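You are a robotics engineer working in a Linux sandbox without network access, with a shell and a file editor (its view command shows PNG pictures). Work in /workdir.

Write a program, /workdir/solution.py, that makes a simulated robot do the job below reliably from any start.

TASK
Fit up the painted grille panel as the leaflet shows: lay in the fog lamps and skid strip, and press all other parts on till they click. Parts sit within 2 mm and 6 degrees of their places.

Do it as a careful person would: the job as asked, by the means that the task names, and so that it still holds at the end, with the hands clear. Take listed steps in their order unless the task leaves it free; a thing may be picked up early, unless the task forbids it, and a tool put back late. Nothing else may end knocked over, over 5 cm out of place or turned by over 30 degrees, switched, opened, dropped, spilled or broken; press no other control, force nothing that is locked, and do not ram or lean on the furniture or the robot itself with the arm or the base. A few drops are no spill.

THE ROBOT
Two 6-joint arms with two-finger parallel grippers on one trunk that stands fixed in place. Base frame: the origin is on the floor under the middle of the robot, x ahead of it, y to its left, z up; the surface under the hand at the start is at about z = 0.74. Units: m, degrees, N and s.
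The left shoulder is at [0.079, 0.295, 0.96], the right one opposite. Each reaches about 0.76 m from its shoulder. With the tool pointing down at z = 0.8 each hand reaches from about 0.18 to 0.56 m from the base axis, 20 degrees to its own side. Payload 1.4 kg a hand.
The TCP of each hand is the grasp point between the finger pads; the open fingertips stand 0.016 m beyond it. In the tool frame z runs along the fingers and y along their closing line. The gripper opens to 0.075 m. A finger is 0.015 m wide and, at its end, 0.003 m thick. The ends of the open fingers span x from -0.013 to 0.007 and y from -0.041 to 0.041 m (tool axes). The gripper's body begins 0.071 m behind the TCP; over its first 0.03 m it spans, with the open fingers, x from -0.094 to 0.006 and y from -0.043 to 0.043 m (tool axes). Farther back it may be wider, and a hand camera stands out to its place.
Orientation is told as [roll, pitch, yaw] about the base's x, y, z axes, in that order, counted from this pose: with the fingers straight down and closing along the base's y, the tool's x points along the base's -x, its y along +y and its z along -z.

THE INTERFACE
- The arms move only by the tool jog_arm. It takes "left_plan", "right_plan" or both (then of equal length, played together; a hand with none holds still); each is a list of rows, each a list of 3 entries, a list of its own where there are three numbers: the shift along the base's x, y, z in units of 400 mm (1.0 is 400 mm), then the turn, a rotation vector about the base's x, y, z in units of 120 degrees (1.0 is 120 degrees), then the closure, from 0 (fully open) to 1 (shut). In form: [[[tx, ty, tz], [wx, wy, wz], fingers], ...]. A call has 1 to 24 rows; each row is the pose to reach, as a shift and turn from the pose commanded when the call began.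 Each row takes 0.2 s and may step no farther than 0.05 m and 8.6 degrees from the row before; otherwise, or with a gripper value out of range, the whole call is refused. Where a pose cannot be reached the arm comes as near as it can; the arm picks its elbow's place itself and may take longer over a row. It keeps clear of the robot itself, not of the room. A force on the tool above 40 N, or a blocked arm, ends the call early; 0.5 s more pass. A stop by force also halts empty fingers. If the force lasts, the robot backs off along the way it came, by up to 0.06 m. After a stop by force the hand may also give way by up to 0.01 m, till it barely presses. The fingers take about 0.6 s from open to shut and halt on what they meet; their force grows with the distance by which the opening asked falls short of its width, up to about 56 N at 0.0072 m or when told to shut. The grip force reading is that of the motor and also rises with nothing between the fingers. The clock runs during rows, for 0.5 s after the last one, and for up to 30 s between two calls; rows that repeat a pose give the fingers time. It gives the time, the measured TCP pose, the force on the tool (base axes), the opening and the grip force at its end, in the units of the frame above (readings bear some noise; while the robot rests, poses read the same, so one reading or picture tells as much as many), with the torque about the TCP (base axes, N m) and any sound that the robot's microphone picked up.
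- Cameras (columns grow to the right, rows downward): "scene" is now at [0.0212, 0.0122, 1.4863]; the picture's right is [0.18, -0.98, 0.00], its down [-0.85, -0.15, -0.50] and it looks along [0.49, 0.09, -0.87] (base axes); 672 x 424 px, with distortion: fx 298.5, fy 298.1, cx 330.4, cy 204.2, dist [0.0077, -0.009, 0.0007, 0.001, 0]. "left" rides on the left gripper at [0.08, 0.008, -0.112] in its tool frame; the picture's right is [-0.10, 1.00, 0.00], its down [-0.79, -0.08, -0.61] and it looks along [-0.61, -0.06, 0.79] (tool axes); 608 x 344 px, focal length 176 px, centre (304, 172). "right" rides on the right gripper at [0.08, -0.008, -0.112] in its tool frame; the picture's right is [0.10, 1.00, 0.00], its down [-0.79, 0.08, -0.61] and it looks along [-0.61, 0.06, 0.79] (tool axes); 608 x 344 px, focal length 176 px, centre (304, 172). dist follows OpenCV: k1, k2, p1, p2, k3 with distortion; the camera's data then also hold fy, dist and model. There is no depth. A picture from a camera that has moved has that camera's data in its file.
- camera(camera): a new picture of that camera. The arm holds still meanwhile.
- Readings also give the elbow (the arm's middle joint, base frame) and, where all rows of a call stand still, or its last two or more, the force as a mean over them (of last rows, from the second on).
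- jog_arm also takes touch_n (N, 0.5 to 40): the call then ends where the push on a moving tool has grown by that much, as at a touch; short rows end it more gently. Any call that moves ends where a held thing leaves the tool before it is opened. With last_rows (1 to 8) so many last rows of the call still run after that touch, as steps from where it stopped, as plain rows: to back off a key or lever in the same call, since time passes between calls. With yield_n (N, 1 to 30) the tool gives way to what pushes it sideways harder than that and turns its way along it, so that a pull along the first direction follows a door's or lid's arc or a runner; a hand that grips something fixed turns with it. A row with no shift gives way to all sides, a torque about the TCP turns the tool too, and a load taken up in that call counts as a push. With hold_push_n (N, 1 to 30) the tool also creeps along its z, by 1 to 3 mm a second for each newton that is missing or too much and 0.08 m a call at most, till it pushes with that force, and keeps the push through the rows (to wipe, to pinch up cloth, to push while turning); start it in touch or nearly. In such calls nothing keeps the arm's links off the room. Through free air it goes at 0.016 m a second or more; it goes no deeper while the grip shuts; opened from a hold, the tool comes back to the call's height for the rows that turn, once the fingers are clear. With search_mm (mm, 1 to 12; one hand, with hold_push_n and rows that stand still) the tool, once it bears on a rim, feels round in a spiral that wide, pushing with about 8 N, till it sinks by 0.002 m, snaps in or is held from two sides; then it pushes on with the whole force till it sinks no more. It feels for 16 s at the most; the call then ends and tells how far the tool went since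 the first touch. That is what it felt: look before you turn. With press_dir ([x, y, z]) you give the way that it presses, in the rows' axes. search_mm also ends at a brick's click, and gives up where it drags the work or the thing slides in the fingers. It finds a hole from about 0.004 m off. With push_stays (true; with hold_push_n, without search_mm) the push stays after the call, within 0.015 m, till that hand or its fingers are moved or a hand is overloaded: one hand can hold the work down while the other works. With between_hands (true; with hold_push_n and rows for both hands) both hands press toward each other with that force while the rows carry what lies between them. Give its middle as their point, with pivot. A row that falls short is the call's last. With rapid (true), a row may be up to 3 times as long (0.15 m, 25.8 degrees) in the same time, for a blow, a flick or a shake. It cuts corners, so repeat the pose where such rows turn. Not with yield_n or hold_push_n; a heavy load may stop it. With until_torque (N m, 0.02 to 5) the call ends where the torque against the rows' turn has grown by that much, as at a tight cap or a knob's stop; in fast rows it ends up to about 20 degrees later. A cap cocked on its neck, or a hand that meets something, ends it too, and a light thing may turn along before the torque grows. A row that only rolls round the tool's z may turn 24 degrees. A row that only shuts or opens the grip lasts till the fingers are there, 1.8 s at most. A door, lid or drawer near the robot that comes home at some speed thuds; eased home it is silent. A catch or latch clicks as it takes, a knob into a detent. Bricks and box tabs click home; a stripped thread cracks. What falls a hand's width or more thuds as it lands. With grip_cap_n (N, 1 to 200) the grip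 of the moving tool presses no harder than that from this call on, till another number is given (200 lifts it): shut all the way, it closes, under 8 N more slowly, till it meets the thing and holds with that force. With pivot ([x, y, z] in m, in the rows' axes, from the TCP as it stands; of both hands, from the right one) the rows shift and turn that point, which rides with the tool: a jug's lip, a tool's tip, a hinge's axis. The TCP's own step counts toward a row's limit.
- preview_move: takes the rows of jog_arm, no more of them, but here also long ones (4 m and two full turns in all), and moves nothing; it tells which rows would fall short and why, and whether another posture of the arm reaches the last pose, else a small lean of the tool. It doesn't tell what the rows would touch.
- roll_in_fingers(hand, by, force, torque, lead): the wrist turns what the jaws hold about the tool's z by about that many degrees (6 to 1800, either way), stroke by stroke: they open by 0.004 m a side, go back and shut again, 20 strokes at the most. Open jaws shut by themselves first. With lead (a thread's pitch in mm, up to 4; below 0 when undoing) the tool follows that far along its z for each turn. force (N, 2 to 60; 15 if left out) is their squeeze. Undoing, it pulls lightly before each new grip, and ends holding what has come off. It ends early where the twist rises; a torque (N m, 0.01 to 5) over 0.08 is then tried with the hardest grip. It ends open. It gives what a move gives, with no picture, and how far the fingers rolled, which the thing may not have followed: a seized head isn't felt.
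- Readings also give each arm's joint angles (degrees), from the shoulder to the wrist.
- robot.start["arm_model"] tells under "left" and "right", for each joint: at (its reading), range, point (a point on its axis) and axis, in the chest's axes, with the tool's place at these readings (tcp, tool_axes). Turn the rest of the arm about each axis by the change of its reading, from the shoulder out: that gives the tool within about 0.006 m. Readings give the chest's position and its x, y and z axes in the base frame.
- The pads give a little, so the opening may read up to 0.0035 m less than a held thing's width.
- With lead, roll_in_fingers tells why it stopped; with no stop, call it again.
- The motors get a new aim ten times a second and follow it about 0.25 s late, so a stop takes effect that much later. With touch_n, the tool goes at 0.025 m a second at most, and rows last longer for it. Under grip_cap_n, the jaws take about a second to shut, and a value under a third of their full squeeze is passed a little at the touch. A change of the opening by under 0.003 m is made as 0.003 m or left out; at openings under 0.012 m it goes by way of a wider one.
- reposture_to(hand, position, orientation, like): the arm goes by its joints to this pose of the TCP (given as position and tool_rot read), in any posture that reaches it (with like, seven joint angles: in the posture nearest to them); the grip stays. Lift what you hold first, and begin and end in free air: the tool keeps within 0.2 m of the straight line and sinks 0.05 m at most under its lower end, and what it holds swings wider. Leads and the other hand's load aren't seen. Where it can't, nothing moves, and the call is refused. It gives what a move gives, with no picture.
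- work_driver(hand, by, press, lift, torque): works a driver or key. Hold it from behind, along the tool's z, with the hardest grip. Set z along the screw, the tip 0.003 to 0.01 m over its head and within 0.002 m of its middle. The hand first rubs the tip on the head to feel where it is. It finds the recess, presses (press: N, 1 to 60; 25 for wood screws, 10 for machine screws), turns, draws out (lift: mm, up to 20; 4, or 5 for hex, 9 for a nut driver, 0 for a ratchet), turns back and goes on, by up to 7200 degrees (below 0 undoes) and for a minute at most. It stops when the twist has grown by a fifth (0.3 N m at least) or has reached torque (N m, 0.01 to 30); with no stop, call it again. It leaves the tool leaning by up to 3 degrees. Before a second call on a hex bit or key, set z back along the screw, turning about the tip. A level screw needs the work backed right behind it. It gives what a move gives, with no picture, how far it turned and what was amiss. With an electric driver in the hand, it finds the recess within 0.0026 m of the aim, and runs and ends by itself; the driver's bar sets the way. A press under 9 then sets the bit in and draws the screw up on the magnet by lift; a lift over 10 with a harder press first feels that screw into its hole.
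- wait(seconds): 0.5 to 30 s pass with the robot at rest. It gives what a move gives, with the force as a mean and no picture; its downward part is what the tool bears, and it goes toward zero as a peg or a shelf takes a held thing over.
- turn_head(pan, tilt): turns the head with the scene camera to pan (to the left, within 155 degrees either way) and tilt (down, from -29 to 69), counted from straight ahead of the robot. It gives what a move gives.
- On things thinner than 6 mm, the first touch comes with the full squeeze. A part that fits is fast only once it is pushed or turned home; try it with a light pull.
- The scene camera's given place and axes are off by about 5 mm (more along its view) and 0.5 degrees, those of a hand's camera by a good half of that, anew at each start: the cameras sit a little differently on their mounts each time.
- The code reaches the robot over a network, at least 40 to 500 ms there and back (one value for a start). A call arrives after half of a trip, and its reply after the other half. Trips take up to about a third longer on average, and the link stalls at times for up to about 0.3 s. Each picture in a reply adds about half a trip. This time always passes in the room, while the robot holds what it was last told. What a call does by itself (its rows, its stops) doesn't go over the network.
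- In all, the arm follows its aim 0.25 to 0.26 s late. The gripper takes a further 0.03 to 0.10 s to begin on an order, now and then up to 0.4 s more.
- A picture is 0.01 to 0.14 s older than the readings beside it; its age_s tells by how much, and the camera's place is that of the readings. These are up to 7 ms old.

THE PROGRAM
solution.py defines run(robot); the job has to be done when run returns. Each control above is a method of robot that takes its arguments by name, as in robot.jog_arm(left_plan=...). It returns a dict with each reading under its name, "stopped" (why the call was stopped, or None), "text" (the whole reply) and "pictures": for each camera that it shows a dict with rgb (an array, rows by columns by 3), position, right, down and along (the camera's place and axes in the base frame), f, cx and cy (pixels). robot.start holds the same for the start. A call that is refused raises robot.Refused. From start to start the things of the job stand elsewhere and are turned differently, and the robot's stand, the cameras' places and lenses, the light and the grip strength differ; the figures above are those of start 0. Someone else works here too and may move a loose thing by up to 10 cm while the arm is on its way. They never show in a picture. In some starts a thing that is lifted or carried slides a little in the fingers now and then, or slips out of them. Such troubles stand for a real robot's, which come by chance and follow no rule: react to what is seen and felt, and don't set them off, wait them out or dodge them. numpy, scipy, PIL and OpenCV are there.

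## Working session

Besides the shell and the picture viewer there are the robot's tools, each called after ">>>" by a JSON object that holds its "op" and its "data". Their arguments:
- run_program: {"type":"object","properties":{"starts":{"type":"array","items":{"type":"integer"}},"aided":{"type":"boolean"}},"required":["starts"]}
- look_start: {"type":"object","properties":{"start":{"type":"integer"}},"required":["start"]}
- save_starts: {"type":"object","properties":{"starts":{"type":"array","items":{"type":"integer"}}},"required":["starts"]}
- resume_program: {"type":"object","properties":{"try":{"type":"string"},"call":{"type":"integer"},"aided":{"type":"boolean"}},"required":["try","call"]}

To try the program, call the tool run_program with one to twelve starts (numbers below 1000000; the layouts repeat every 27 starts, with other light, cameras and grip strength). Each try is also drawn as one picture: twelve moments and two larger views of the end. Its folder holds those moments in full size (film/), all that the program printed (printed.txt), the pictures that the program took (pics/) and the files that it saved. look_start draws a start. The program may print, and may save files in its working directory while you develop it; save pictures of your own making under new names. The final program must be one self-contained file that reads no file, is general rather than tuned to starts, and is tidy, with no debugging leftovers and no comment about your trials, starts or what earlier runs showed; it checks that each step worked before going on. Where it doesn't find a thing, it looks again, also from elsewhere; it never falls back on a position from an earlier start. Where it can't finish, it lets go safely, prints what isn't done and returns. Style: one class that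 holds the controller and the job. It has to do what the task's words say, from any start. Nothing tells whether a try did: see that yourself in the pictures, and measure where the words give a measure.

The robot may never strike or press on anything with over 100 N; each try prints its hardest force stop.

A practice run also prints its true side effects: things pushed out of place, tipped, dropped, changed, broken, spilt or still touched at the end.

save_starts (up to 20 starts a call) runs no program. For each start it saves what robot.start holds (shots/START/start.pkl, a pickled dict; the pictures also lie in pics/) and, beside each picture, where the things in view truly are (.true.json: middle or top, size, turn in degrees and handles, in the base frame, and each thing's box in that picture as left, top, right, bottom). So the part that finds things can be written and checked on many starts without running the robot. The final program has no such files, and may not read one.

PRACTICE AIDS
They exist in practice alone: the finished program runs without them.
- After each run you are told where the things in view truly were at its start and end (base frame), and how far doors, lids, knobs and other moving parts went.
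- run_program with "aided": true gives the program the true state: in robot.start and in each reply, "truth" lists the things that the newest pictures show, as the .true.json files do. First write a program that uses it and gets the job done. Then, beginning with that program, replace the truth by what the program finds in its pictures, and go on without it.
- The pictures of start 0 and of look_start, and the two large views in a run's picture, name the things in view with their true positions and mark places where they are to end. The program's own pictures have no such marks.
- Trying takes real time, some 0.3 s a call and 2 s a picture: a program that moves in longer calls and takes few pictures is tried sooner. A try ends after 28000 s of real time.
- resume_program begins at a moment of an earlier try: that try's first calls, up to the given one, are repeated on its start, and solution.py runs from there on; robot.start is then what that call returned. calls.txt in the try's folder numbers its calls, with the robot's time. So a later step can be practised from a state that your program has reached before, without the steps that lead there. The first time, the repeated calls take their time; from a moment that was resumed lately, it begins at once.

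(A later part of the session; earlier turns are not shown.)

View /workdir/v/a.png

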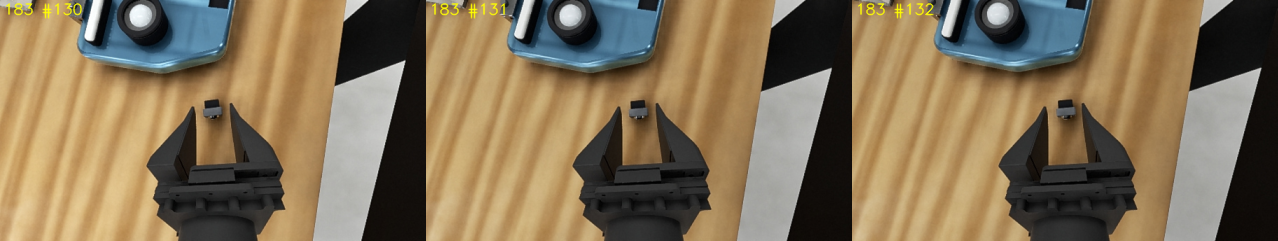

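```bash
cd /workdir && wc -l src/*.py && cat src/d_plan.py
```

```text
  179 src/a_core.py
  140 src/b_shapes.py
  181 src/c_vision.py
  308 src/d_plan.py
  214 src/e_finding.py
  645 src/f_job.py
    7 src/z_run.py
 1674 total


# Planning. The room is a map of heights; a plan is one carry, with one hand and one grip.

MAP_CELL, MAP_CORNER, MAP_SIZE = 1.5 * MM, np.array([0.0, -0.9]), (700, 1200)
MAP_POINTS = np.dstack([*(np.indices(MAP_SIZE).T * MAP_CELL + MAP_CORNER).T, np.full(MAP_SIZE, TABLE_Z)])
PLATFORM = make_shape([], [(prism(oblong(344, 896), 800, 875), BLACK)])
PLATFORM_LOW, PLATFORM_HIGH = np.array([-1, -0.44, 0.8]), np.array([0.166, 0.44, 0.875])
FINGER_LENGTH = FINGER_SECTIONS[0][0] * MM
PAD = np.array([0.5, 0, 13]) * MM
PADS_DOWN = FINGERS_DOWN @ shift(*-PAD)
WIDEST, LONGEST_REACH = 0.075, 0.76
STOPOVER_COST = 25


def finger_points(gap):
    """Points on the outside of both fingers, in the tool's frame."""
    sections = np.array(FINGER_SECTIONS)[::-1]
    levels = [16.9, 12, 5, -3, -11, -20, -32, -46, -66]
    back, front, inner, outer = (np.interp(levels, sections[:, 0], column) for column in sections.T[1:])
    around = [(front, inner), (front, outer), ((front + back) / 2, 0.8 * outer), (back, inner + 2.5)]
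    half = min(gap, WIDEST) / 2 / MM
    return np.vstack([np.column_stack([x, side * (y + half), levels]) for side in (1, -1) for x, y in around]) * MM


def fingertips(gap):
    return finger_points(gap)[::9]


def hand_points():
    """Points on the gripper's body, the wrist and the hand camera, in the tool's frame."""
    body = prism([(x, y) for x in np.linspace(-94, 6, 5) for y in np.linspace(-43, 43, 5)], -101, -71)
    wrist = prism(circle(70, -44)[::3], -135, -175)
    camera = prism([(x, y) for x in (-13, 0, 13) for y in (-16, 0, 16)], -22, 0)
    return np.vstack([body, wrist, apply(shift(80, 0, -112) @ turn("y", -38 * DEG), camera)]) * MM


HAND_POINTS = hand_points()
SIGHT_LINE = np.linspace([0.08, 0, -0.112], PAD, 13)[:-1]


def platform_gap(points):
    return np.maximum(points - PLATFORM_HIGH, PLATFORM_LOW - points).max(-1).min(-1)


def map_cells(points):
    cells = np.clip((points[..., :2] - MAP_CORNER) / MAP_CELL + 0.5, 0, np.subtract(MAP_SIZE, 1)).astype(np.int32)
    return cells[..., 0], cells[..., 1]


def grown(mask, radius):
    return cv2.distanceTransform(np.uint8(~mask), cv2.DIST_L2, 3) * MAP_CELL <= radius


def make_room(bodies, ground, table, failures):
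    """The heights of some bodies (fine), the same with the table and a margin (coarse), and the poses that failed."""
    heights = ground.copy()
    solids = [apply(pose, solid) for shape, pose in bodies for solid in shape.solids]
    for solid in sorted(solids, key=lambda corners: corners[:, 2].max()):
        cv2.fillConvexPoly(heights, cv2.convexHull(np.column_stack(map_cells(solid)[::-1])), solid[:, 2].max())
    return SimpleNamespace(fine=heights, coarse=np.maximum(cv2.dilate(heights, np.ones((17, 17), np.uint8)), TABLE_Z),
                           table=table, failures=failures, random=np.random.default_rng(len(failures)))


def clearance(heights, points):
    return (points[..., 2] - heights[map_cells(points)]).min(-1)


def lowest(pose, points):
    return apply(pose, points)[..., 2].min(-1)


def heading(vectors):
    return np.arctan2(vectors[..., 1], vectors[..., 0])


def reach_to(points):
    return np.min([norm(points[..., :2] - shoulder[:2, 3]) for shoulder in SHOULDER.values()], 0)


def lying(kind, x, y, yaw, tilt):
    """Pose of a part on the table, with its middle over x and y."""
    rest = turn("x", tilt) @ shift(z=-kind.height / 2)
    return shift(x, y, TABLE_Z - lowest(rest, kind.shape.corners)) @ turn("z", yaw) @ rest


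def pose_costs(arm, room, tools, widths):
    """How awkward it is to bring the tool down into each of these poses; infinite where it cannot be done."""
    costs, widths = np.full(len(tools), np.inf), np.broadcast_to(widths, len(tools))
    chosen = np.flatnonzero(tools[:, 2, 2] < -0.45)
    for rise in (0.04, -0.012, 0):
        joints = joints_for(arm, shift(z=rise) @ tools[chosen])
        slack = np.minimum(joints - JOINT_LOW, JOINT_HIGH - joints) / DEG
        chosen, joints, slack = (values[slack.min(1) > 3] for values in (chosen, joints, slack))
    tools, read = tools[chosen], SHOULDER[arm.name] @ forward(joints)
    lean = np.arccos(np.minimum(-tools[:, 2, 2], 1)) / DEG
    cost = (lean / 15) ** 2 + np.maximum(lean - 38, 0) + 120 * np.abs(tools[:, 2, 1])
    cost += (np.maximum(60 - joints[:, 2] / DEG, 0) / 7) ** 2 + 0.5 * np.maximum(10 - slack.min(1), 0)
    headroom = clearance(room.coarse, apply(tools, HAND_POINTS)) / MM
    cost += np.where(headroom < 4, np.inf, np.maximum(15 - headroom, 0))
    cost += 12 * (clearance(room.fine, apply(tools, SIGHT_LINE)) < 3 * MM)
    for width in np.unique(widths[chosen]):
        same = widths[chosen] == width
        points = np.vstack([finger_points(width + 12 * MM), HAND_POINTS, SIGHT_LINE])
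        gap = np.minimum(platform_gap(apply(tools[same], points)) + 3 * MM, platform_gap(apply(read[same], points))) / MM
        cost[same] += np.where(gap < 2, np.inf, 1.5 * np.maximum(30 - gap, 0))
        for spare, penalty in ((2, 150), (7, 30), (13, 10), (22, 3)):
            points = apply(tools[same], finger_points(width + spare * MM))
            cost[same] += penalty * (clearance(room.fine, points) < 0.5 * MM)
        cost[same] += np.where(lowest(tools[same], fingertips(width)) < TABLE_Z + 0.5 * MM, np.inf, 0)
    for name, failed in room.failures:
        alike = np.exp(-(norm((tools - failed)[:, :3, 0]) / 0.4) ** 2) * (norm((tools - failed)[:, :2, 3]) < 0.025)
        cost += 30 * (name == arm.name) * alike
    costs[chosen] = cost
    return costs


def best_pose(arms, costs, tools):
    """The hand and the pose of least cost, from a row of costs for each arm."""
    hand, index = np.unravel_index(np.argmin(costs), np.shape(costs))
    if np.isinf(costs[hand][index]):
        raise RuntimeError("neither hand can get there")
    return arms[hand], tools[index]


def plan_view(arms, room, spots, weights):
    """The hand and its pose whose camera shows the most of some spots on the table, from near and steeply above."""
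    count, uniform = 1500, room.random.uniform
    tools = turn("z", uniform(-3, 3, count)) @ turn("y", uniform(-0.6, 0.3, count)) @ turn("x", uniform(-0.8, 0.8, count) ** 3)
    tools = tools @ FINGERS_DOWN
    rays = unit(np.column_stack([uniform(-0.7, 0.7, count), uniform(-0.8, -0.3, count), np.ones(count)]))
    ahead = (tools @ arms[0].mount @ shift(*rays.T * uniform(0.15, 0.3, count)))[:, :3, 3]
    tools = shift(*(room.random.choice(spots, count, p=weights / weights.sum()) - ahead).T) @ tools
    tools = tools[clearance(np.maximum(room.coarse, PANEL_Z), apply(tools, finger_points(WIDEST))) > 0.02]
    costs = np.array([pose_costs(arm, room, tools, arm.gap) + 30 * arm.parked for arm in arms])
    for hand, index in np.argwhere(np.isfinite(costs)):
        camera = tools[index] @ arms[hand].mount
        across, down, depth = apply(inverse(camera), spots).T
        lines = camera[:3, 3] - spots
        between = spots[:, None] + lines[:, None] * np.linspace(0.15, 0.9, 12)[:, None] ** 2
        shown = (np.abs(across) < 1.4 * depth) & (down > -0.9 * depth) & (down < -0.2 * depth)
        shown &= (clearance(room.fine, between) > 0) & (platform_gap(between) > 0.01)
        worth = np.clip(3 * unit(lines)[:, 2] - 1.7, 0, 1) * np.sqrt(0.17 / np.maximum(depth, 0.17))
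        costs[hand, index] -= 300 * np.average(shown * worth, weights=weights)
    return best_pose(arms, costs, tools)


def plan_press(arms, room, part, opening):
    """The hand and its pose whose fingertips bear best on a part in its seat."""
    kind = part.kind
    hands = (turn("z", np.arange(0, 360, 15) * DEG)[:, None] @ turn("y", np.arange(-48, 13, 3) * DEG)).reshape(-1, 4, 4)
    hands = hands @ FINGERS_DOWN
    hands = hands @ shift(np.clip(hands[:, 2, 0] / 0.1, -1, 1) * 5 * MM, 0, -FINGER_LENGTH)
    tools = (part.pose @ shift(kind.spots, 0, kind.height)[:, None] @ hands).reshape(-1, 4, 4)
    costs = []
    for arm in arms:
        softness = np.square(yielding(joints_for(arm, tools))[:, 2]) @ STIFFNESS / MM
        costs.append(pose_costs(arm, room, shift(z=5 * MM) @ tools, opening) + 3 * arm.parked
                     + 8 * np.maximum(softness - 5, 0) + np.repeat(np.abs(kind.spots) / 0.018, len(hands)) ** 3)
    return best_pose(arms, costs, tools)


def flat_grips(kind, tilt):
    """Tool poses in the part's frame, with the width between the jaws and a cost for each."""
    grips = []
    for across, width, cost in ((shift(), kind.width, 0), (turn("z", 90 * DEG), kind.length, 25 * (kind.length > 0.06)),
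                                (turn("x", 90 * DEG), kind.height, 15), (turn("x", -90 * DEG), kind.height, 15)):
        for from_end in (0.025, 0.055, 0.085) if kind in SLATS else (kind.length / 2,):
            along = min(from_end - kind.length / 2, 0)
            for pitch in np.arange(-180, 180, 4) * DEG if 0 < width < WIDEST else ():
                hand = across @ turn("y", pitch) @ PADS_DOWN
                level = kind.sunk + 2.5 * MM - lowest(hand, fingertips(0))
                if across[2, 2] < 0.5:
                    level = kind.height / 2
                elif tilt or abs(pitch) > 45 * DEG:
                    level = kind.sunk + min(5 * MM, 0.35 * (kind.height - kind.sunk))
                if tilt or hand[2, 2] < -0.45 and across[2, 2] > 0.5:
                    grips.append((shift(along, 0, level) @ hand, width, cost + (along / 0.03) ** 2))
    return [np.array(column) for column in zip(*grips)]


def leaning_hands(room, part, count):
    """Tool poses about the pads that mostly lean away from a shoulder, toward a part."""
    uniform = room.random.uniform
    bearings = room.random.choice([heading((part.pose - shoulder)[:, 3]) for shoulder in SHOULDER.values()], count)
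    leans = uniform(max(4.7 * (reach_to(middle(part)) - part.kind.length / 2 - 0.58), -0.5), 1.05, count)
    rolls = uniform(-2.1, 2.1, count)
    return turn("z", bearings + uniform(-1.2, 1.2, count) ** 3) @ turn("y", -leans) @ turn("z", rolls) @ PADS_DOWN


def skew_grips(arms, room, part):
    """Grips that take a part by its edges. They only serve to fetch it from where no flat grip reaches."""
    kind, uniform, count = part.kind, room.random.uniform, 50000
    hands = leaning_hands(room, part, count)
    facing, slant = heading(hands[..., 1]) - 90 * DEG, np.arcsin(np.abs(hands[:, 2, 1]))
    twist = ((facing - heading(part.pose[:, 0]) + 45 * DEG) % (90 * DEG) - 45 * DEG) * bool(kind.length or part.tilt)
    sides = turn("z", facing - twist)
    if kind.length > 0.1:
        hands, twist = turn("z", -twist) @ hands, 0
    x, y, z = apply(inverse(sides) @ part.pose, kind.shape.corners[ConvexHull(kind.shape.corners).vertices]).T
    walls = [y < y.min(0) + 1.6 * MM, y > y.max(0) - 1.6 * MM]
    foot, top = np.where(walls, z, 1).min(1).max(0), np.where(walls, z, 0).max(1).min(0)
    breadth = np.ptp(y, axis=0)
    widths = (breadth / np.cos(slant) + np.ptp(x, axis=0) * np.abs(twist) / 2).round(3)
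    # The upper fingertip has to get below the top edge while the lower one stays above the table.
    tips = lowest(hands, fingertips(0))
    highest = top - breadth / 2 * np.tan(slant) - tips - 4 * MM
    level = np.maximum(np.minimum(highest - 3 * MM, (foot + top) / 2), TABLE_Z + 0.5 * MM - tips + (widths / 2 + 3 * MM) * np.sin(slant))
    level += np.maximum(highest - level, 0) * uniform(0, 1, count)
    along = uniform(-0.5, 0.5, count) * np.maximum(np.ptp(x, axis=0) - 0.02, 0) * bool(kind.length)
    tools = sides @ shift(np.average(x, 0, walls[0]) + along, y.min(0) + breadth / 2, level) @ inverse(sides) @ hands
    extra = 40 + (twist * max(kind.length, 0.03) / (2.5 * MM)) ** 2 + (along / 0.03) ** 2
    extra += np.where(widths > WIDEST - 8 * MM, np.inf, 2 * np.maximum((level - highest) / MM + 3.5, 0) ** 2)
    chosen = np.flatnonzero(extra < 400)
    costs = extra[chosen] + np.min([pose_costs(arm, room, tools[chosen], widths[chosen]) for arm in arms], 0)
    return [column[chosen[np.argsort(costs)[:10]]] for column in (inverse(part.pose) @ tools, widths, extra)]


def grip_costs(arms, room, grips, widths, poses, slant):
    """For each row of like poses of a part, each arm and each grip: the least cost, and the pose that has it.

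    slant: how far the closing line of each grip may be from level, as a sine.
    """
    tools = poses[:, :, None] @ grips
    usable = np.abs(tools[..., 2, 1]) < slant
    costs = np.full((len(arms), *usable.shape), np.inf)
    costs[:, usable] = [pose_costs(arm, room, tools[usable], np.broadcast_to(widths, usable.shape)[usable]) for arm in arms]
    costs = costs.swapaxes(0, 1)
    return costs.min(2), poses[np.arange(len(poses))[:, None, None], costs.argmin(2)]


def trouble_to_grip(arms, room, part, poses):
    """How awkward the best flat grip on a part is, for each of some poses of it."""
    costs = grip_costs(arms, room, *flat_grips(part.kind, part.tilt)[:2], poses[:, None] @ part.kind.turns, 0.05)[0]
    return np.minimum(costs.min((1, 2)), 200) + 1000 * np.maximum(reach_to(poses[:, :3, 3]) - 0.62, 0)


def plan_shove(arms, room, part):
    """A hand and the poses of its shut fingers that slide a part to where it is easier to grip, if there are any.

    A ring is hooked from inside. A long part is pushed by its end, at a slant that takes this end into the open.
    """
    kind, uniform, count, long = part.kind, room.random.uniform, 40000, part.kind.length > 0.1
    bearings = heading(part.pose[:, 0]) + np.arange(120) * (180 if long else 3) * DEG
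    ways = turn("z", bearings + long * uniform(-0.38, 0.38, 120))[:, :3, 0] * np.resize([0.018, 0.04, 0.07], (120, 1))
    swept = apply(part.pose, kind.shape.points) + np.multiply.outer(np.linspace(0.2, 1, 5), ways)[:, :, None]
    trouble = trouble_to_grip(arms, room, part, shift(*np.vstack([ways, np.zeros(3)]).T) @ part.pose)
    gains = trouble[-1] - trouble[:-1] - 3000 * ((room.fine > 0) | ~room.table)[map_cells(swept)].mean((0, 2))
    if gains.max() <= 10:
        return None
    picks = room.random.choice(np.flatnonzero(gains > 10), count)
    aims, corners = turn("z", bearings)[:, :3, 0], apply(part.pose, kind.shape.corners)
    backs = np.full(len(aims), -0.023) if kind is LAMP_RING else ((middle(part) - corners) @ aims.T).max(0)
    gaps, levels = uniform(0.011, 0.022, count), uniform(TABLE_Z + 6 * MM, corners[:, 2].max() - 3 * MM, count)
    places = middle(part) - aims[picks] * (backs[picks] + gaps)[:, None]
    starts = shift(*places.T[:2], levels) @ leaning_hands(room, part, count)
    touches = shift(*aims[picks].T * (gaps - 5 * MM)) @ starts
    routes = np.stack([starts, touches, shift(*ways[picks].T) @ touches], 1)
    # The fingers push best with their flat front, and low down.
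    extra = (60 if long else 8) * norm(starts[:, :3, 0] - aims[picks]) + (2 * (levels - TABLE_Z) + gaps) / MM - gains[picks]
    costs = extra + np.array([sum(pose_costs(arm, room, routes[:, k], 0.0) for k in (0, 2)) / 5 for arm in arms])
    around = make_room(bodies_of([part]), room.fine, room.table, []).fine
    for index in np.argsort(costs.min(0))[:np.isfinite(costs.min(0)).sum()]:
        fingers = apply(routes[index], finger_points(3 * MM))
        if min(clearance(around, fingers[0]), *clearance(room.fine, fingers)) > 0:
            return arms[costs[:, index].argmin()], routes[index]
    return None


def free_places(room, kind, tilt):
    """Some poses in which a part can be put down in between."""
    random = room.random
    poses = lying(kind, random.uniform(0.23, 0.62, 4000), random.normal(0, 0.28, 4000), random.uniform(0, 7, 4000), tilt)
    free = room.table & ~grown(room.fine > 0, 0.025)
    return poses[free[map_cells(apply(poses, kind.shape.points[::5]))].all(1)][:80]


def plan_carry(arms, room, part, seat, stopover=None):
    """The first carry of the easiest way to bring a part to a seat.

    stopover: whether the part is put down on the way; if this is left out, it is where that helps.
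    """
    kind = part.kind
    leans = shift(z=-lowest(kind.leans, kind.shape.corners)) @ kind.leans
    lift = shift(z=(5 if part.tilt else 3) * MM)
    grips, widths, extra = flat_grips(kind, part.tilt)
    seating, seated = grip_costs(arms, room, grips, widths, lift @ seat @ (kind.turns[:, None] @ leans).reshape(1, -1, 4, 4), 1)
    seating += 250 * np.maximum(0.3 - (seated @ grips)[..., 2, :3] @ unit(SIGHT_LINE[0] - PAD), 0)  # the panel seen edge-on
    costs, poses = grip_costs(arms, room, grips, widths, part.pose @ kind.turns[None], 0.05)
    totals, ends = costs + extra + seating, inverse(lift) @ seated
    if stopover or stopover is None and totals.min() > min(STOPOVER_COST + (seating + extra).min() + costs.min(), 80):
        flat = len(grips)
        if (costs + extra).min() > 50:
            grips, widths, extra = map(np.concatenate, zip((grips, widths, extra), skew_grips(arms, room, part)))
        places = np.vstack([[part.pose], free_places(room, kind, part.tilt)])
        costs, poses = grip_costs(arms, room, grips, widths, places[:, None] @ kind.turns, 0.05 + (np.arange(len(grips)) >= flat))
        detour = STOPOVER_COST + 15 * (norm((places - seat)[:, :2, 3]) + norm((places - part.pose)[:, :2, 3]))
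        # What it costs to end a carry at the seat (row 0) or at a place, with all that is still to do from there.
        onward, ends = np.full(costs.shape, np.inf), poses.copy()
        onward[:1, :, :flat], ends[:1, :, :flat] = seating, inverse(lift) @ seated
        for _ in range(2):
            onward[1:] = (costs + (detour + (costs + extra + onward.min(0)).min((1, 2)))[:, None, None])[1:]
        totals = costs[0] + extra + onward
        totals[0] += 500 if stopover else 0
    goal, hand, grip = np.unravel_index(totals.argmin(), totals.shape)
    return SimpleNamespace(cost=totals.min(), reach=costs[0].min(), arm=arms[hand], part=part, grip=grips[grip],
                           width=widths[grip], approach=inverse(part.pose) @ poses[0, hand, grip] @ grips[grip],
                           end=ends[goal, hand, grip], seat=None if goal else seat)
```

```bash
cd /workdir && sed -n 1,420p src/f_job.py
```

```text
PARKED = {"left": shift(0.12, 0.56, 1.0) @ turn("z", 70 * DEG) @ FINGERS_DOWN,
          "right": shift(0.12, -0.56, 1.0) @ turn("z", -70 * DEG) @ FINGERS_DOWN}
HEAD_TURNS = [(0, 60), (-12, 55), (12, 64)]
EMPTY_GAP = 2 * MM
TIP_GIVE = 0.5 * MM
GRIP_SIGMA = [0.6, 0.3, 0.55, 0.5, 0.7, 0.7]
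DIP_SPREAD = np.array([0.5, 1.6, 0]) * MM  # the jaws centre a part, so it is mostly off across their closing line
STIR_FORCES = np.array([(sideways * np.cos(angle), sideways * np.sin(angle), -3)
                        for angle, sideways in enumerate([0, *np.linspace(0.7, 1.7, 19), 0.8, 0])])


class GrilleFitter:
    """The controller and the job. A step that fails raises RuntimeError and is tried again from a fresh look."""

    def __init__(self, robot):
        self.robot = robot
        self.arms = [SimpleNamespace(name=name, belief=new_belief(STATE_SIGMA), joints=np.zeros(6), play=0.0, moves=0,
                                     opening=WIDEST, held=None, parked=False) for name in SHOULDER]
        self.ground, self.table = np.zeros(MAP_SIZE, np.float32), np.zeros(MAP_SIZE, bool)
        self.unseen, self.room = np.ones(MAP_SIZE), make_room([], self.ground, self.table, [])
        self.panel, self.head_error, self.attempt = None, None, ("head", shift())
        self.sightings, self.loose, self.fitted, self.blocks, self.failures, self.clicks = [], [], [], [], [], 0
        self.note(robot.start)
        for arm in self.arms:
            arm.belief.mean[GIVE], arm.command = GIVE_MEAN, arm.reading
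            arm.mount = inverse(arm.reading) @ read_picture(robot.start["pictures"][arm.name]).pose

    # Moving

    def call(self, control, **arguments):
        """Uses one of the robot's controls, and counts the parts that are heard to click home or come off."""
        try:
            reply = getattr(self.robot, control)(**arguments)
        except self.robot.Refused as refusal:
            raise RuntimeError(f"{control} was refused ({refusal})") from None
        self.clicks += len(re.findall(r"\bsnap\b", reply["text"])) - len(re.findall(r"\bpop\b", reply["text"]))
        return reply

    def note(self, reply):
        for arm in self.arms:
            reading = shift(*reply[arm.name + "_position"])
            reading[:3, :3] = Rotation.from_euler("xyz", reply[arm.name + "_tool_rot"], degrees=True).as_matrix()
            self.follow(arm, reading @ FINGERS_DOWN)
            arm.gap, arm.force = reply[arm.name + "_gripper_width"], np.array(reply[arm.name + "_wrist_force"])

    def follow(self, arm, reading):
        joints = backward(inverse(SHOULDER[arm.name]) @ reading)
        step = joints - arm.joints
        arm.reading, arm.joints, arm.play = reading, joints, np.clip(arm.play - step[0] / GIVE_MEAN[0], -1, 1)
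        keep = np.exp(-norm(step) / 0.6 - min(10 * norm(step), 0.03))
        stretched = 1 + max(50 - joints[2] / DEG, 0) / 8
        loosen(arm.belief, LOCAL, LOCAL_SIGMA * stretched * np.sqrt(1 - keep**2), keep)

    def tool(self, arm, states=None):
        return true_tool(arm, arm.belief.mean if states is None else states, arm.joints)

    def command(self, arm, poses):
        rows = [[(step[:3] / 0.4).tolist(), (step[3:] / DEG / 120).tolist(), float(max(1 - arm.opening / WIDEST, 0))]
                for step in difference(np.array(poses), arm.command)]
        reply = self.call("jog_arm", **{arm.name + "_plan": rows})
        self.note(reply)
        arm.parked, arm.command = False, poses[-1]
        return reply

    def jog(self, arm, goals, speed):
        """Commands a list of poses; raises if the arm is stopped on the way."""
        poses = [arm.command]
        for goal in goals:
            step = to_vector(inverse(poses[-1]) @ goal)
            count = int(max(5 * norm(step[:3]) / speed, norm(step[3:]) / (8 * DEG))) + 1
            poses += list(poses[-1] @ to_pose(np.outer(np.arange(1, count + 1) / count, step)))
        for first in range(1, len(poses), 24):
            reply = self.command(arm, poses[first:first + 24])
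            if "robot's body" in reply["text"]:
                self.command(arm, [shift(0.025, 0, 0.02) @ arm.command] * 3)
            if reply["stopped"] or "out of reach" in reply["text"]:
                arm.command, arm.moves = arm.reading, 0
                raise RuntimeError(f"the {arm.name} arm was held up ({reply['stopped'] or 'out of reach'})")

    def steer(self, arm, waypoints, speed):
        """Goes through joint readings, leading each joint by its friction. Returns how far off the tool ends."""
        lead = np.clip(backward(inverse(SHOULDER[arm.name]) @ arm.command) - arm.joints, -FRICTION, FRICTION)
        waypoints, commands = np.clip(waypoints, JOINT_LOW, JOINT_HIGH), []
        for last, joints in zip([arm.joints, *waypoints], waypoints):
            sliding = FRICTION * np.sign(joints - last)
            lead = sliding + (lead - sliding) * np.exp(-np.abs(joints - last) / (0.15 * DEG))
            commands.append(SHOULDER[arm.name] @ forward(joints + lead))
        self.jog(arm, commands + commands[-1:] * 2, speed)
        return difference(arm.reading, SHOULDER[arm.name] @ forward(waypoints[-1]))

    def go(self, arm, *tools, speed=0.06):
        """Takes the tool along straight lines through poses in the room. Returns how far off it ends."""
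        route = [self.tool(arm)]
        for tool in tools:
            step = to_vector(inverse(route[-1]) @ tool)
            count = int(6 * norm(step[:3]) / speed) + 1
            route += list(route[-1] @ to_pose(np.outer(np.arange(1, count + 1) / count, step)))
        return self.steer(arm, joints_for(arm, np.array(route[1:])), 0.2)[:3]

    def settle(self, arm, tool, tolerance):
        """Goes to a pose more exactly than friction allows in one move."""
        lead = np.zeros(3)
        for _ in range(5):
            error = self.go(arm, shift(*lead) @ tool) + lead
            if norm(error) < tolerance:
                break
            lead -= 0.6 * np.clip(error, -4 * MM, 4 * MM)

    def set_jaws(self, arm, opening):
        arm.opening = opening
        self.jog(arm, [arm.command] * 5, 0.2)

    def rise(self, arm, height):
        self.go(arm, shift(z=height) @ self.tool(arm))

    def touch_down(self, arm, tool):
        """Lowers the tool a little past a pose, and farther if need be, until something bears it."""
        for beyond in (6 * MM, 11 * MM, 17 * MM, 24 * MM):
            if self.go(arm, shift(z=-beyond) @ tool, speed=0.04)[2] > 3.2 * MM:
                return
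        raise RuntimeError(f"the {arm.name} hand met nothing on its way down")

    def press(self, arm):
        """Bears straight down, harder each time, until there is a click. Then eases off the same way."""
        rest, clicks = arm.joints, self.clicks
        give = yielding(rest)[2]
        most = 0.21 / norm((forward(rest - give) - forward(rest))[:3, 3])
        for force in np.unique(np.minimum([12, 19, 24, 28, 31, 34], most)):
            aim = arm.joints - force * give
            self.jog(arm, [SHOULDER[arm.name] @ forward(aim)] * 3, 0.08)
            if self.clicks > clicks or norm(arm.force) > 30:
                break
        self.jog(arm, SHOULDER[arm.name] @ forward(np.linspace(aim, rest, 5)), 0.12)

    def travel(self, arm, tool):
        for other in self.arms:
            if other is not arm:
                self.park(other)
        self.attempt = arm.name, tool
        self.cross(arm, joints_for(arm, tool))

    def park(self, arm):
        if not arm.parked:
            self.cross(arm, backward(inverse(SHOULDER[arm.name]) @ PARKED[arm.name]))
            arm.parked = True

    def cross(self, arm, goal):
        """Up, across and down to a posture, drawing the arm in or out if something tall stands in the way."""
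        count = int(np.abs((goal - arm.joints) * [1.5, 1, 1, 1, 1, 1]).max() / (6 * DEG)) + 2
        direct = true_tool(arm, arm.belief.mean, np.linspace(arm.joints, goal, count))
        points = np.vstack([finger_points(arm.gap), finger_points(arm.opening), HAND_POINTS])
        if arm.held:
            points = np.vstack([points, apply(self.in_hand(arm), arm.held.kind.shape.points[::5])])
        inward = unit((SHOULDER[arm.name] - direct)[:, :2, 3]) * np.minimum(3 * np.sin(np.linspace(0, np.pi, count)), 1)[:, None]
        routes = []
        for pull in (0, -0.04, 0.04, -0.08, 0.08, -0.14, 0.14, 0.2) if count > 3 else (0,):
            route = shift(*(pull * inward).T) @ direct
            level = (route[:, 2, 3] - clearance(self.room.coarse, apply(route, points))).max() + 0.02
            route[:, 2, 3] = np.maximum(route[:, 2, 3], min(level, 0.87))
            cramped = np.maximum(0.015 - platform_gap(apply(route, points)), 0).sum()
            blocked = (clearance(self.room.coarse, apply(route, points)) < 0).sum()
            routes.append((abs(pull) + 20 * cramped + blocked, route))
        joints = joints_for(arm, min(routes, key=lambda entry: entry[0])[1])
        descent = joints[-1] + np.outer([0, 0, 0.1, 0.5, 1], goal - joints[-1])
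        error = self.steer(arm, np.vstack([joints[:1], joints, descent]), 0.12 if arm.held else 0.22)
        # The robot doesn't tell which pose it was last commanded; moves through free air show it.
        arm.moves += 1
        arm.command = nudged(arm.command, arm.command[:3, 3], error / min(arm.moves, 6))

    # Seeing

    def take_picture(self, camera):
        return read_picture(self.call("camera", camera=camera)["pictures"][camera])

    def hand_bodies(self, arm):
        return [(FINGERS[side], shift(y=side * arm.gap / 2)) for side in FINGERS] + [(PALM, shift())]

    def fixed_bodies(self):
        return [(PANEL, self.panel)] + bodies_of(self.fitted)

    def camera(self, arm, states):
        return self.tool(arm, states) @ arm.mount @ to_pose(states[..., MOUNT])

    def in_view(self, arm, leaving_out):
        """The bodies that may hide something from a hand's camera, in its frame."""
        if arm.held:
            arm.held.pose = self.part_pose(arm)
        parts = without(self.fitted + self.loose + [arm.held], [None, *leaving_out])
        return moved(inverse(self.camera(arm, arm.belief.mean)), moved(self.tool(arm), self.hand_bodies(arm)) + bodies_of(parts))

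    def look(self, arm):
        """Takes a picture with a hand's camera and learns from the panel in it where the hand truly is."""
        picture = self.take_picture(arm.name)
        self.follow(arm, picture.pose @ inverse(arm.mount))
        marks = [part for part in self.fitted if WOOD not in part.kind.shape.colours]
        least_share = 0.5
        for doubt, least_length in ((0, 30), (0.25, 90)):
            belief = deepcopy(arm.belief)
            for block in (OFFSETS, BASE):
                loosen(belief, block, doubt * STATE_SIGMA[block], 1)
            fit = trace(picture, belief, lambda states: inverse(self.camera(arm, states)),
                        [(PANEL, self.panel)] + bodies_of(marks), self.in_view(arm, marks))
            picture.placed = (fit.share > least_share and fit.length > least_length
                              and fit.surprise < min(3 + fit.length / 60, 14 * fit.share - 4))
            if picture.placed:
                arm.belief = fit
                break
            least_share = np.clip(fit.share + 0.25, 0.6, 0.75)
        picture.pose = self.camera(arm, arm.belief.mean)
        return picture

    def attend(self, arm, pose, about, sigma):
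        """Starts a new estimate of the pose of a part: in the room or, if it is held, in the tool's frame."""
        arm.focus = pose, about
        loosen(arm.belief, PART, np.multiply(sigma, [MM, MM, MM, DEG, DEG, DEG]))

    def in_hand(self, arm, states=None):
        return nudged(*arm.focus, (arm.belief.mean if states is None else states)[..., PART])

    def part_pose(self, arm, states=None):
        return self.tool(arm, states) @ self.in_hand(arm, states) if arm.held else self.in_hand(arm, states)

    def sight(self, arm, part):
        """Learns from a new picture where the attended part is against the hand. Returns whether it may be there."""
        picture = self.look(arm)
        others = self.in_view(arm, [part]) + [(PANEL, inverse(picture.pose) @ self.panel)]
        fit = trace(picture, arm.belief, lambda states: inverse(self.camera(arm, states)) @ self.part_pose(arm, states),
                    [(part.kind.shape, shift())], others)
        if fit.share > 0.4 and fit.surprise < 8 * fit.share:
            arm.belief = fit
        part.pose = self.part_pose(arm)
        return fit.share > 0.35 or fit.length <= 10 * fit.share

    def calibrate(self, arm):
        """Finds the hand's camera against its fingers, then the arm's errors from views of the panel."""
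        side = np.sign(SHOULDER[arm.name][1, 3])
        centre = apply(self.panel, [-0.1 * side, -0.03, 0])
        centre[0] = min(centre[0], 0.45)
        bearing = heading(centre - SHOULDER[arm.name][:3, 3])
        self.travel(arm, shift(0.4, 0.42 * side, 0.86) @ turn("y", 10 * DEG) @ FINGERS_DOWN)
        for opening in (WIDEST, 0.025):
            self.set_jaws(arm, opening)
            fit = trace(self.take_picture(arm.name), arm.belief,
                        lambda states: inverse(arm.mount @ to_pose(states[..., MOUNT])), self.hand_bodies(arm), [])
            if fit.share > 0.5:
                arm.belief = fit
        placed = 0
        for yaw, pitch, height in ((0, -10, 0.11), (70, -10, 0.08), (30, -32, 0.08), (-40, -5, 0.08), (0, 0, 0.13)):
            self.travel(arm, shift(*centre) @ shift(z=height) @ turn("z", bearing + side * yaw * DEG)
                        @ turn("y", pitch * DEG) @ FINGERS_DOWN)
            placed += self.look(arm).placed
            if placed == 4:
                break
        if placed < 2:
            raise RuntimeError(f"the {arm.name} hand's camera doesn't find the panel")

    def take_stock(self, leaving_out=None):
        """Decides which sighting is which part, and maps all that may be in the way."""
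        self.loose = identify(self.sightings, [kind for kind in LEAFLET for _ in self.open_seats(kind)])
        parts = self.loose + [matches[0] for matches in others_than(self.sightings, self.loose) if matches[0].worth > 0.3]
        bodies = self.fixed_bodies() + self.blocks + bodies_of(without(parts, [leaving_out]))
        self.room = make_room(bodies, self.ground, self.table, self.failures)

    def notice(self, picture, hiding=()):
        """Brings the sightings up to date with a picture."""
        view = lay_out(picture, [*self.fixed_bodies(), (PLATFORM, shift()), *hiding])
        view.bulky = set_aside_bulky(view)
        view.present &= ~grown(self.ground > 0, 6 * MM)
        found = find_things(view, [kind for kind in LEAFLET if self.open_seats(kind)])
        self.sightings = merge_sightings(self.sightings, found, view)
        self.unseen *= np.where(view.scanned, np.where(grown(view.present, 0.015), 0.4, 0.04), 1)
        self.take_stock()
        return view

    def survey(self):
        """Looks over the table from the head, with both arms out of the way."""
        for arm in self.arms:
            self.park(arm)
        pan, tilt = HEAD_TURNS[len(self.failures) % len(HEAD_TURNS)]
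        self.call("turn_head", pan=pan, tilt=tilt)
        picture = self.take_picture("scene")
        if self.panel is None:
            self.panel, self.head_error = find_panel(picture)
        picture.pose, self.unseen[:], self.ground[:] = picture.pose @ self.head_error, 1, 0
        view = self.notice(picture)
        self.blocks = find_block(view) or self.blocks
        self.ground, self.table = np.float32((TABLE_Z + 0.25) * view.bulky), ~grown(~view.table, 0.02)
        self.take_stock()

    def view_spots(self, spots, weights, arms, doubted=()):
        """Takes a hand's camera over some spots. Doubted parts count only if they are seen anew."""
        self.sightings = others_than(self.sightings, doubted)
        self.take_stock()
        arm, tool = plan_view(arms, self.room, spots, weights)
        self.travel(arm, tool)
        return self.notice(self.look(arm), moved(self.tool(arm), self.hand_bodies(arm)))

    def missing(self, kind):
        """Whether a kind is still to be found. A slat's length is only sure once all slats are told apart."""
        return any(self.open_seats(other) and not of_kind(self.loose, other) for other in (SLATS if kind in SLATS else [kind]))

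    def look_for(self, kind):
        """Looks with the hands' cameras wherever the table has been seen least, until a part of a kind turns up."""
        spots = MAP_POINTS[::8, ::8]
        for _ in range(3 if of_kind(self.loose, kind) else 10):
            likely = (grown(self.table, 0.07) & (self.room.coarse < TABLE_Z + MM))[::8, ::8] & (reach_to(spots) < LONGEST_REACH) & (spots[..., 0] > 0.16)
            self.view_spots(spots[likely], self.unseen[::8, ::8][likely], self.arms)
            if not self.missing(kind):
                return

    # Handling

    def choose(self, parts, stopover=None):
        """Plans the next carry for whichever of some like parts and whichever of their seats go together best."""
        options = []
        for part in parts:
            self.take_stock(part)
            options += [(plan_carry(self.arms, self.room, part, seat, stopover=False), seat) for seat in self.open_seats(part.kind)]
        plan, seat = min(options, key=lambda option: (option[0].cost, option[0].reach))
        self.take_stock(plan.part)
        # Half-hidden slats may be mistaken for one another, so one of them is first laid out in the open.
        unsure = [kind for kind in SLATS if self.open_seats(kind) and not any(part.whole for part in of_kind(self.loose, kind))]
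        return plan_carry(self.arms, self.room, plan.part, seat, plan.part.kind in unsure[1:] or stopover)

    def single_out(self, kind, fetched=None):
        """Finds a part of a kind, makes sure of it from close by, and returns the plan for it.

        fetched: an earlier sighting of the very part that is wanted, if it is only to be brought nearer.
        """
        surveyed = False
        for _ in range(7):
            if self.missing(kind) and not surveyed:
                self.survey()
                surveyed = True
            if self.missing(kind):
                self.look_for(kind)
            parts = of_kind(self.loose, kind)
            if not parts:
                break
            plan = self.choose([nearest(parts, fetched)] if fetched else parts)
            extent = np.array([max(kind.length, kind.width), kind.width, 0]) / 2 + 0.02
            spots = apply(shift(*middle(plan.part)[:2], TABLE_Z + 0.01) @ turn("z", heading(plan.part.pose[:, 0])),
                          [extent * (x, y, 0) for x in (-1, -0.5, 0, 0.5, 1) for y in (-1, 0, 1)])
            view = self.view_spots(spots, np.ones(len(spots)), [plan.arm] if plan.cost < 200 else self.arms, [plan.part])
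            seen = [part for part in of_kind(self.loose, kind)
                    if part.eye is view.eye and (part.whole or norm(middle(part) - middle(plan.part)) < 8 * MM)]
            if seen:
                return self.choose([nearest(seen, plan.part)], bool(fetched) or None)
            self.failures.append(self.attempt)
        raise RuntimeError(f"no {kind.name} is in sight")

    def awkward(self, plan):
        """Whether a grip is out of reach, slants badly, or has no room beside the part."""
        grasp, spare = plan.part.pose @ plan.approach, (7 if plan.part.kind.length > 0.1 else 2) * MM
        return (np.isinf(plan.cost) or abs(grasp[2, 1]) > 0.37
                or clearance(self.room.fine, apply(grasp, finger_points(plan.width + spare))) < 0)

    def shove(self, part, arm, route):
        self.set_jaws(arm, 0)
        self.take_stock()
        self.travel(arm, shift(z=0.03) @ route[0])
        self.look(arm)
        for height in (0.02, 0):
            self.settle(arm, shift(z=height) @ route[0], 1.5 * MM)
        self.go(arm, *route[1:], speed=0.03)
        part.pose = route[2] @ inverse(route[1]) @ part.pose
        clear = route[0] @ inverse(route[1]) @ route[2]
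        self.go(arm, shift(z=3 * MM) @ clear, shift(z=0.03) @ clear)

    def get_at(self, kind, fetched=None):
        """Returns the plan for a part, after sliding the part clear if it is awkward to grip where it lies."""
        plan = self.single_out(kind, fetched)
        for _ in range(4):
            shove = self.awkward(plan) and plan_shove(self.arms, self.room, plan.part)
            if not shove:
                break
            self.shove(plan.part, *shove)
            plan = self.single_out(kind, fetched and plan.part)
        if np.isinf(plan.cost):
            raise RuntimeError(f"the {kind.name} is out of reach")
        return plan

    def astride(self, plan):
        """The pose in which the open fingers stand round a part. If they slant, the lower one gets more room."""
        grasp = plan.part.pose @ plan.approach
        return grasp @ shift(y=-0.01 * grasp[2, 1])

    def hover(self, plan, height):
        """The pose over a part from which the fingers come down round it."""
        grasp = self.astride(plan)
        return shift(z=height - clearance(self.room.coarse, apply(grasp, fingertips(plan.width + 6 * MM)))) @ grasp

    def feel_table(self, arm, floor):
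        """Touches the table with the fingertips to learn their height. Returns whether they got down to it."""
        self.touch_down(arm, floor)
        tips = fingertips(arm.gap)
        tip = tips[apply(self.tool(arm), tips)[:, 2].argmin()]
        fit = adjust(arm.belief, lambda states: apply(self.tool(arm, states), tip)[:, 2:] + TIP_GIVE - TABLE_Z, 0.4 * MM)
        roomy = clearance(self.room.fine, apply(floor, finger_points(arm.gap + 8 * MM) * [1.3, 1, 1])) > 0
        reached = fit.surprise < 3.5 or roomy and lowest(self.tool(arm), tips) < TABLE_Z + 7 * MM
        if reached:
            arm.belief = fit
        return reached

    def straddle(self, plan):
        """Lowers the open fingers round a part and, where the hand has room for it, feels the table with them."""
        arm, part, drift = plan.arm, plan.part, np.zeros(2)
        for _ in range(3):
            if not self.sight(arm, part) and not self.failed_here():
                raise RuntimeError(f"the {part.kind.name} isn't where it was seen")
            grasp = self.astride(plan)
            floor = shift(*-drift, TABLE_Z - lowest(grasp, fingertips(arm.gap))) @ grasp
            self.settle(arm, shift(*-drift) @ self.hover(plan, 0.004), (arm.gap - plan.width) / 5)
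            if clearance(self.room.coarse, apply(floor, HAND_POINTS)) < 4 * MM:
                self.settle(arm, shift(z=max(floor[2, 3] - grasp[2, 3], 0)) @ grasp, 1.3 * MM)
            elif self.feel_table(arm, floor):
                loosen(arm.belief, PART, [2.5 * MM, 2.5 * MM, 0, 0, 0, 0], 1)
                self.sight(arm, part)
```

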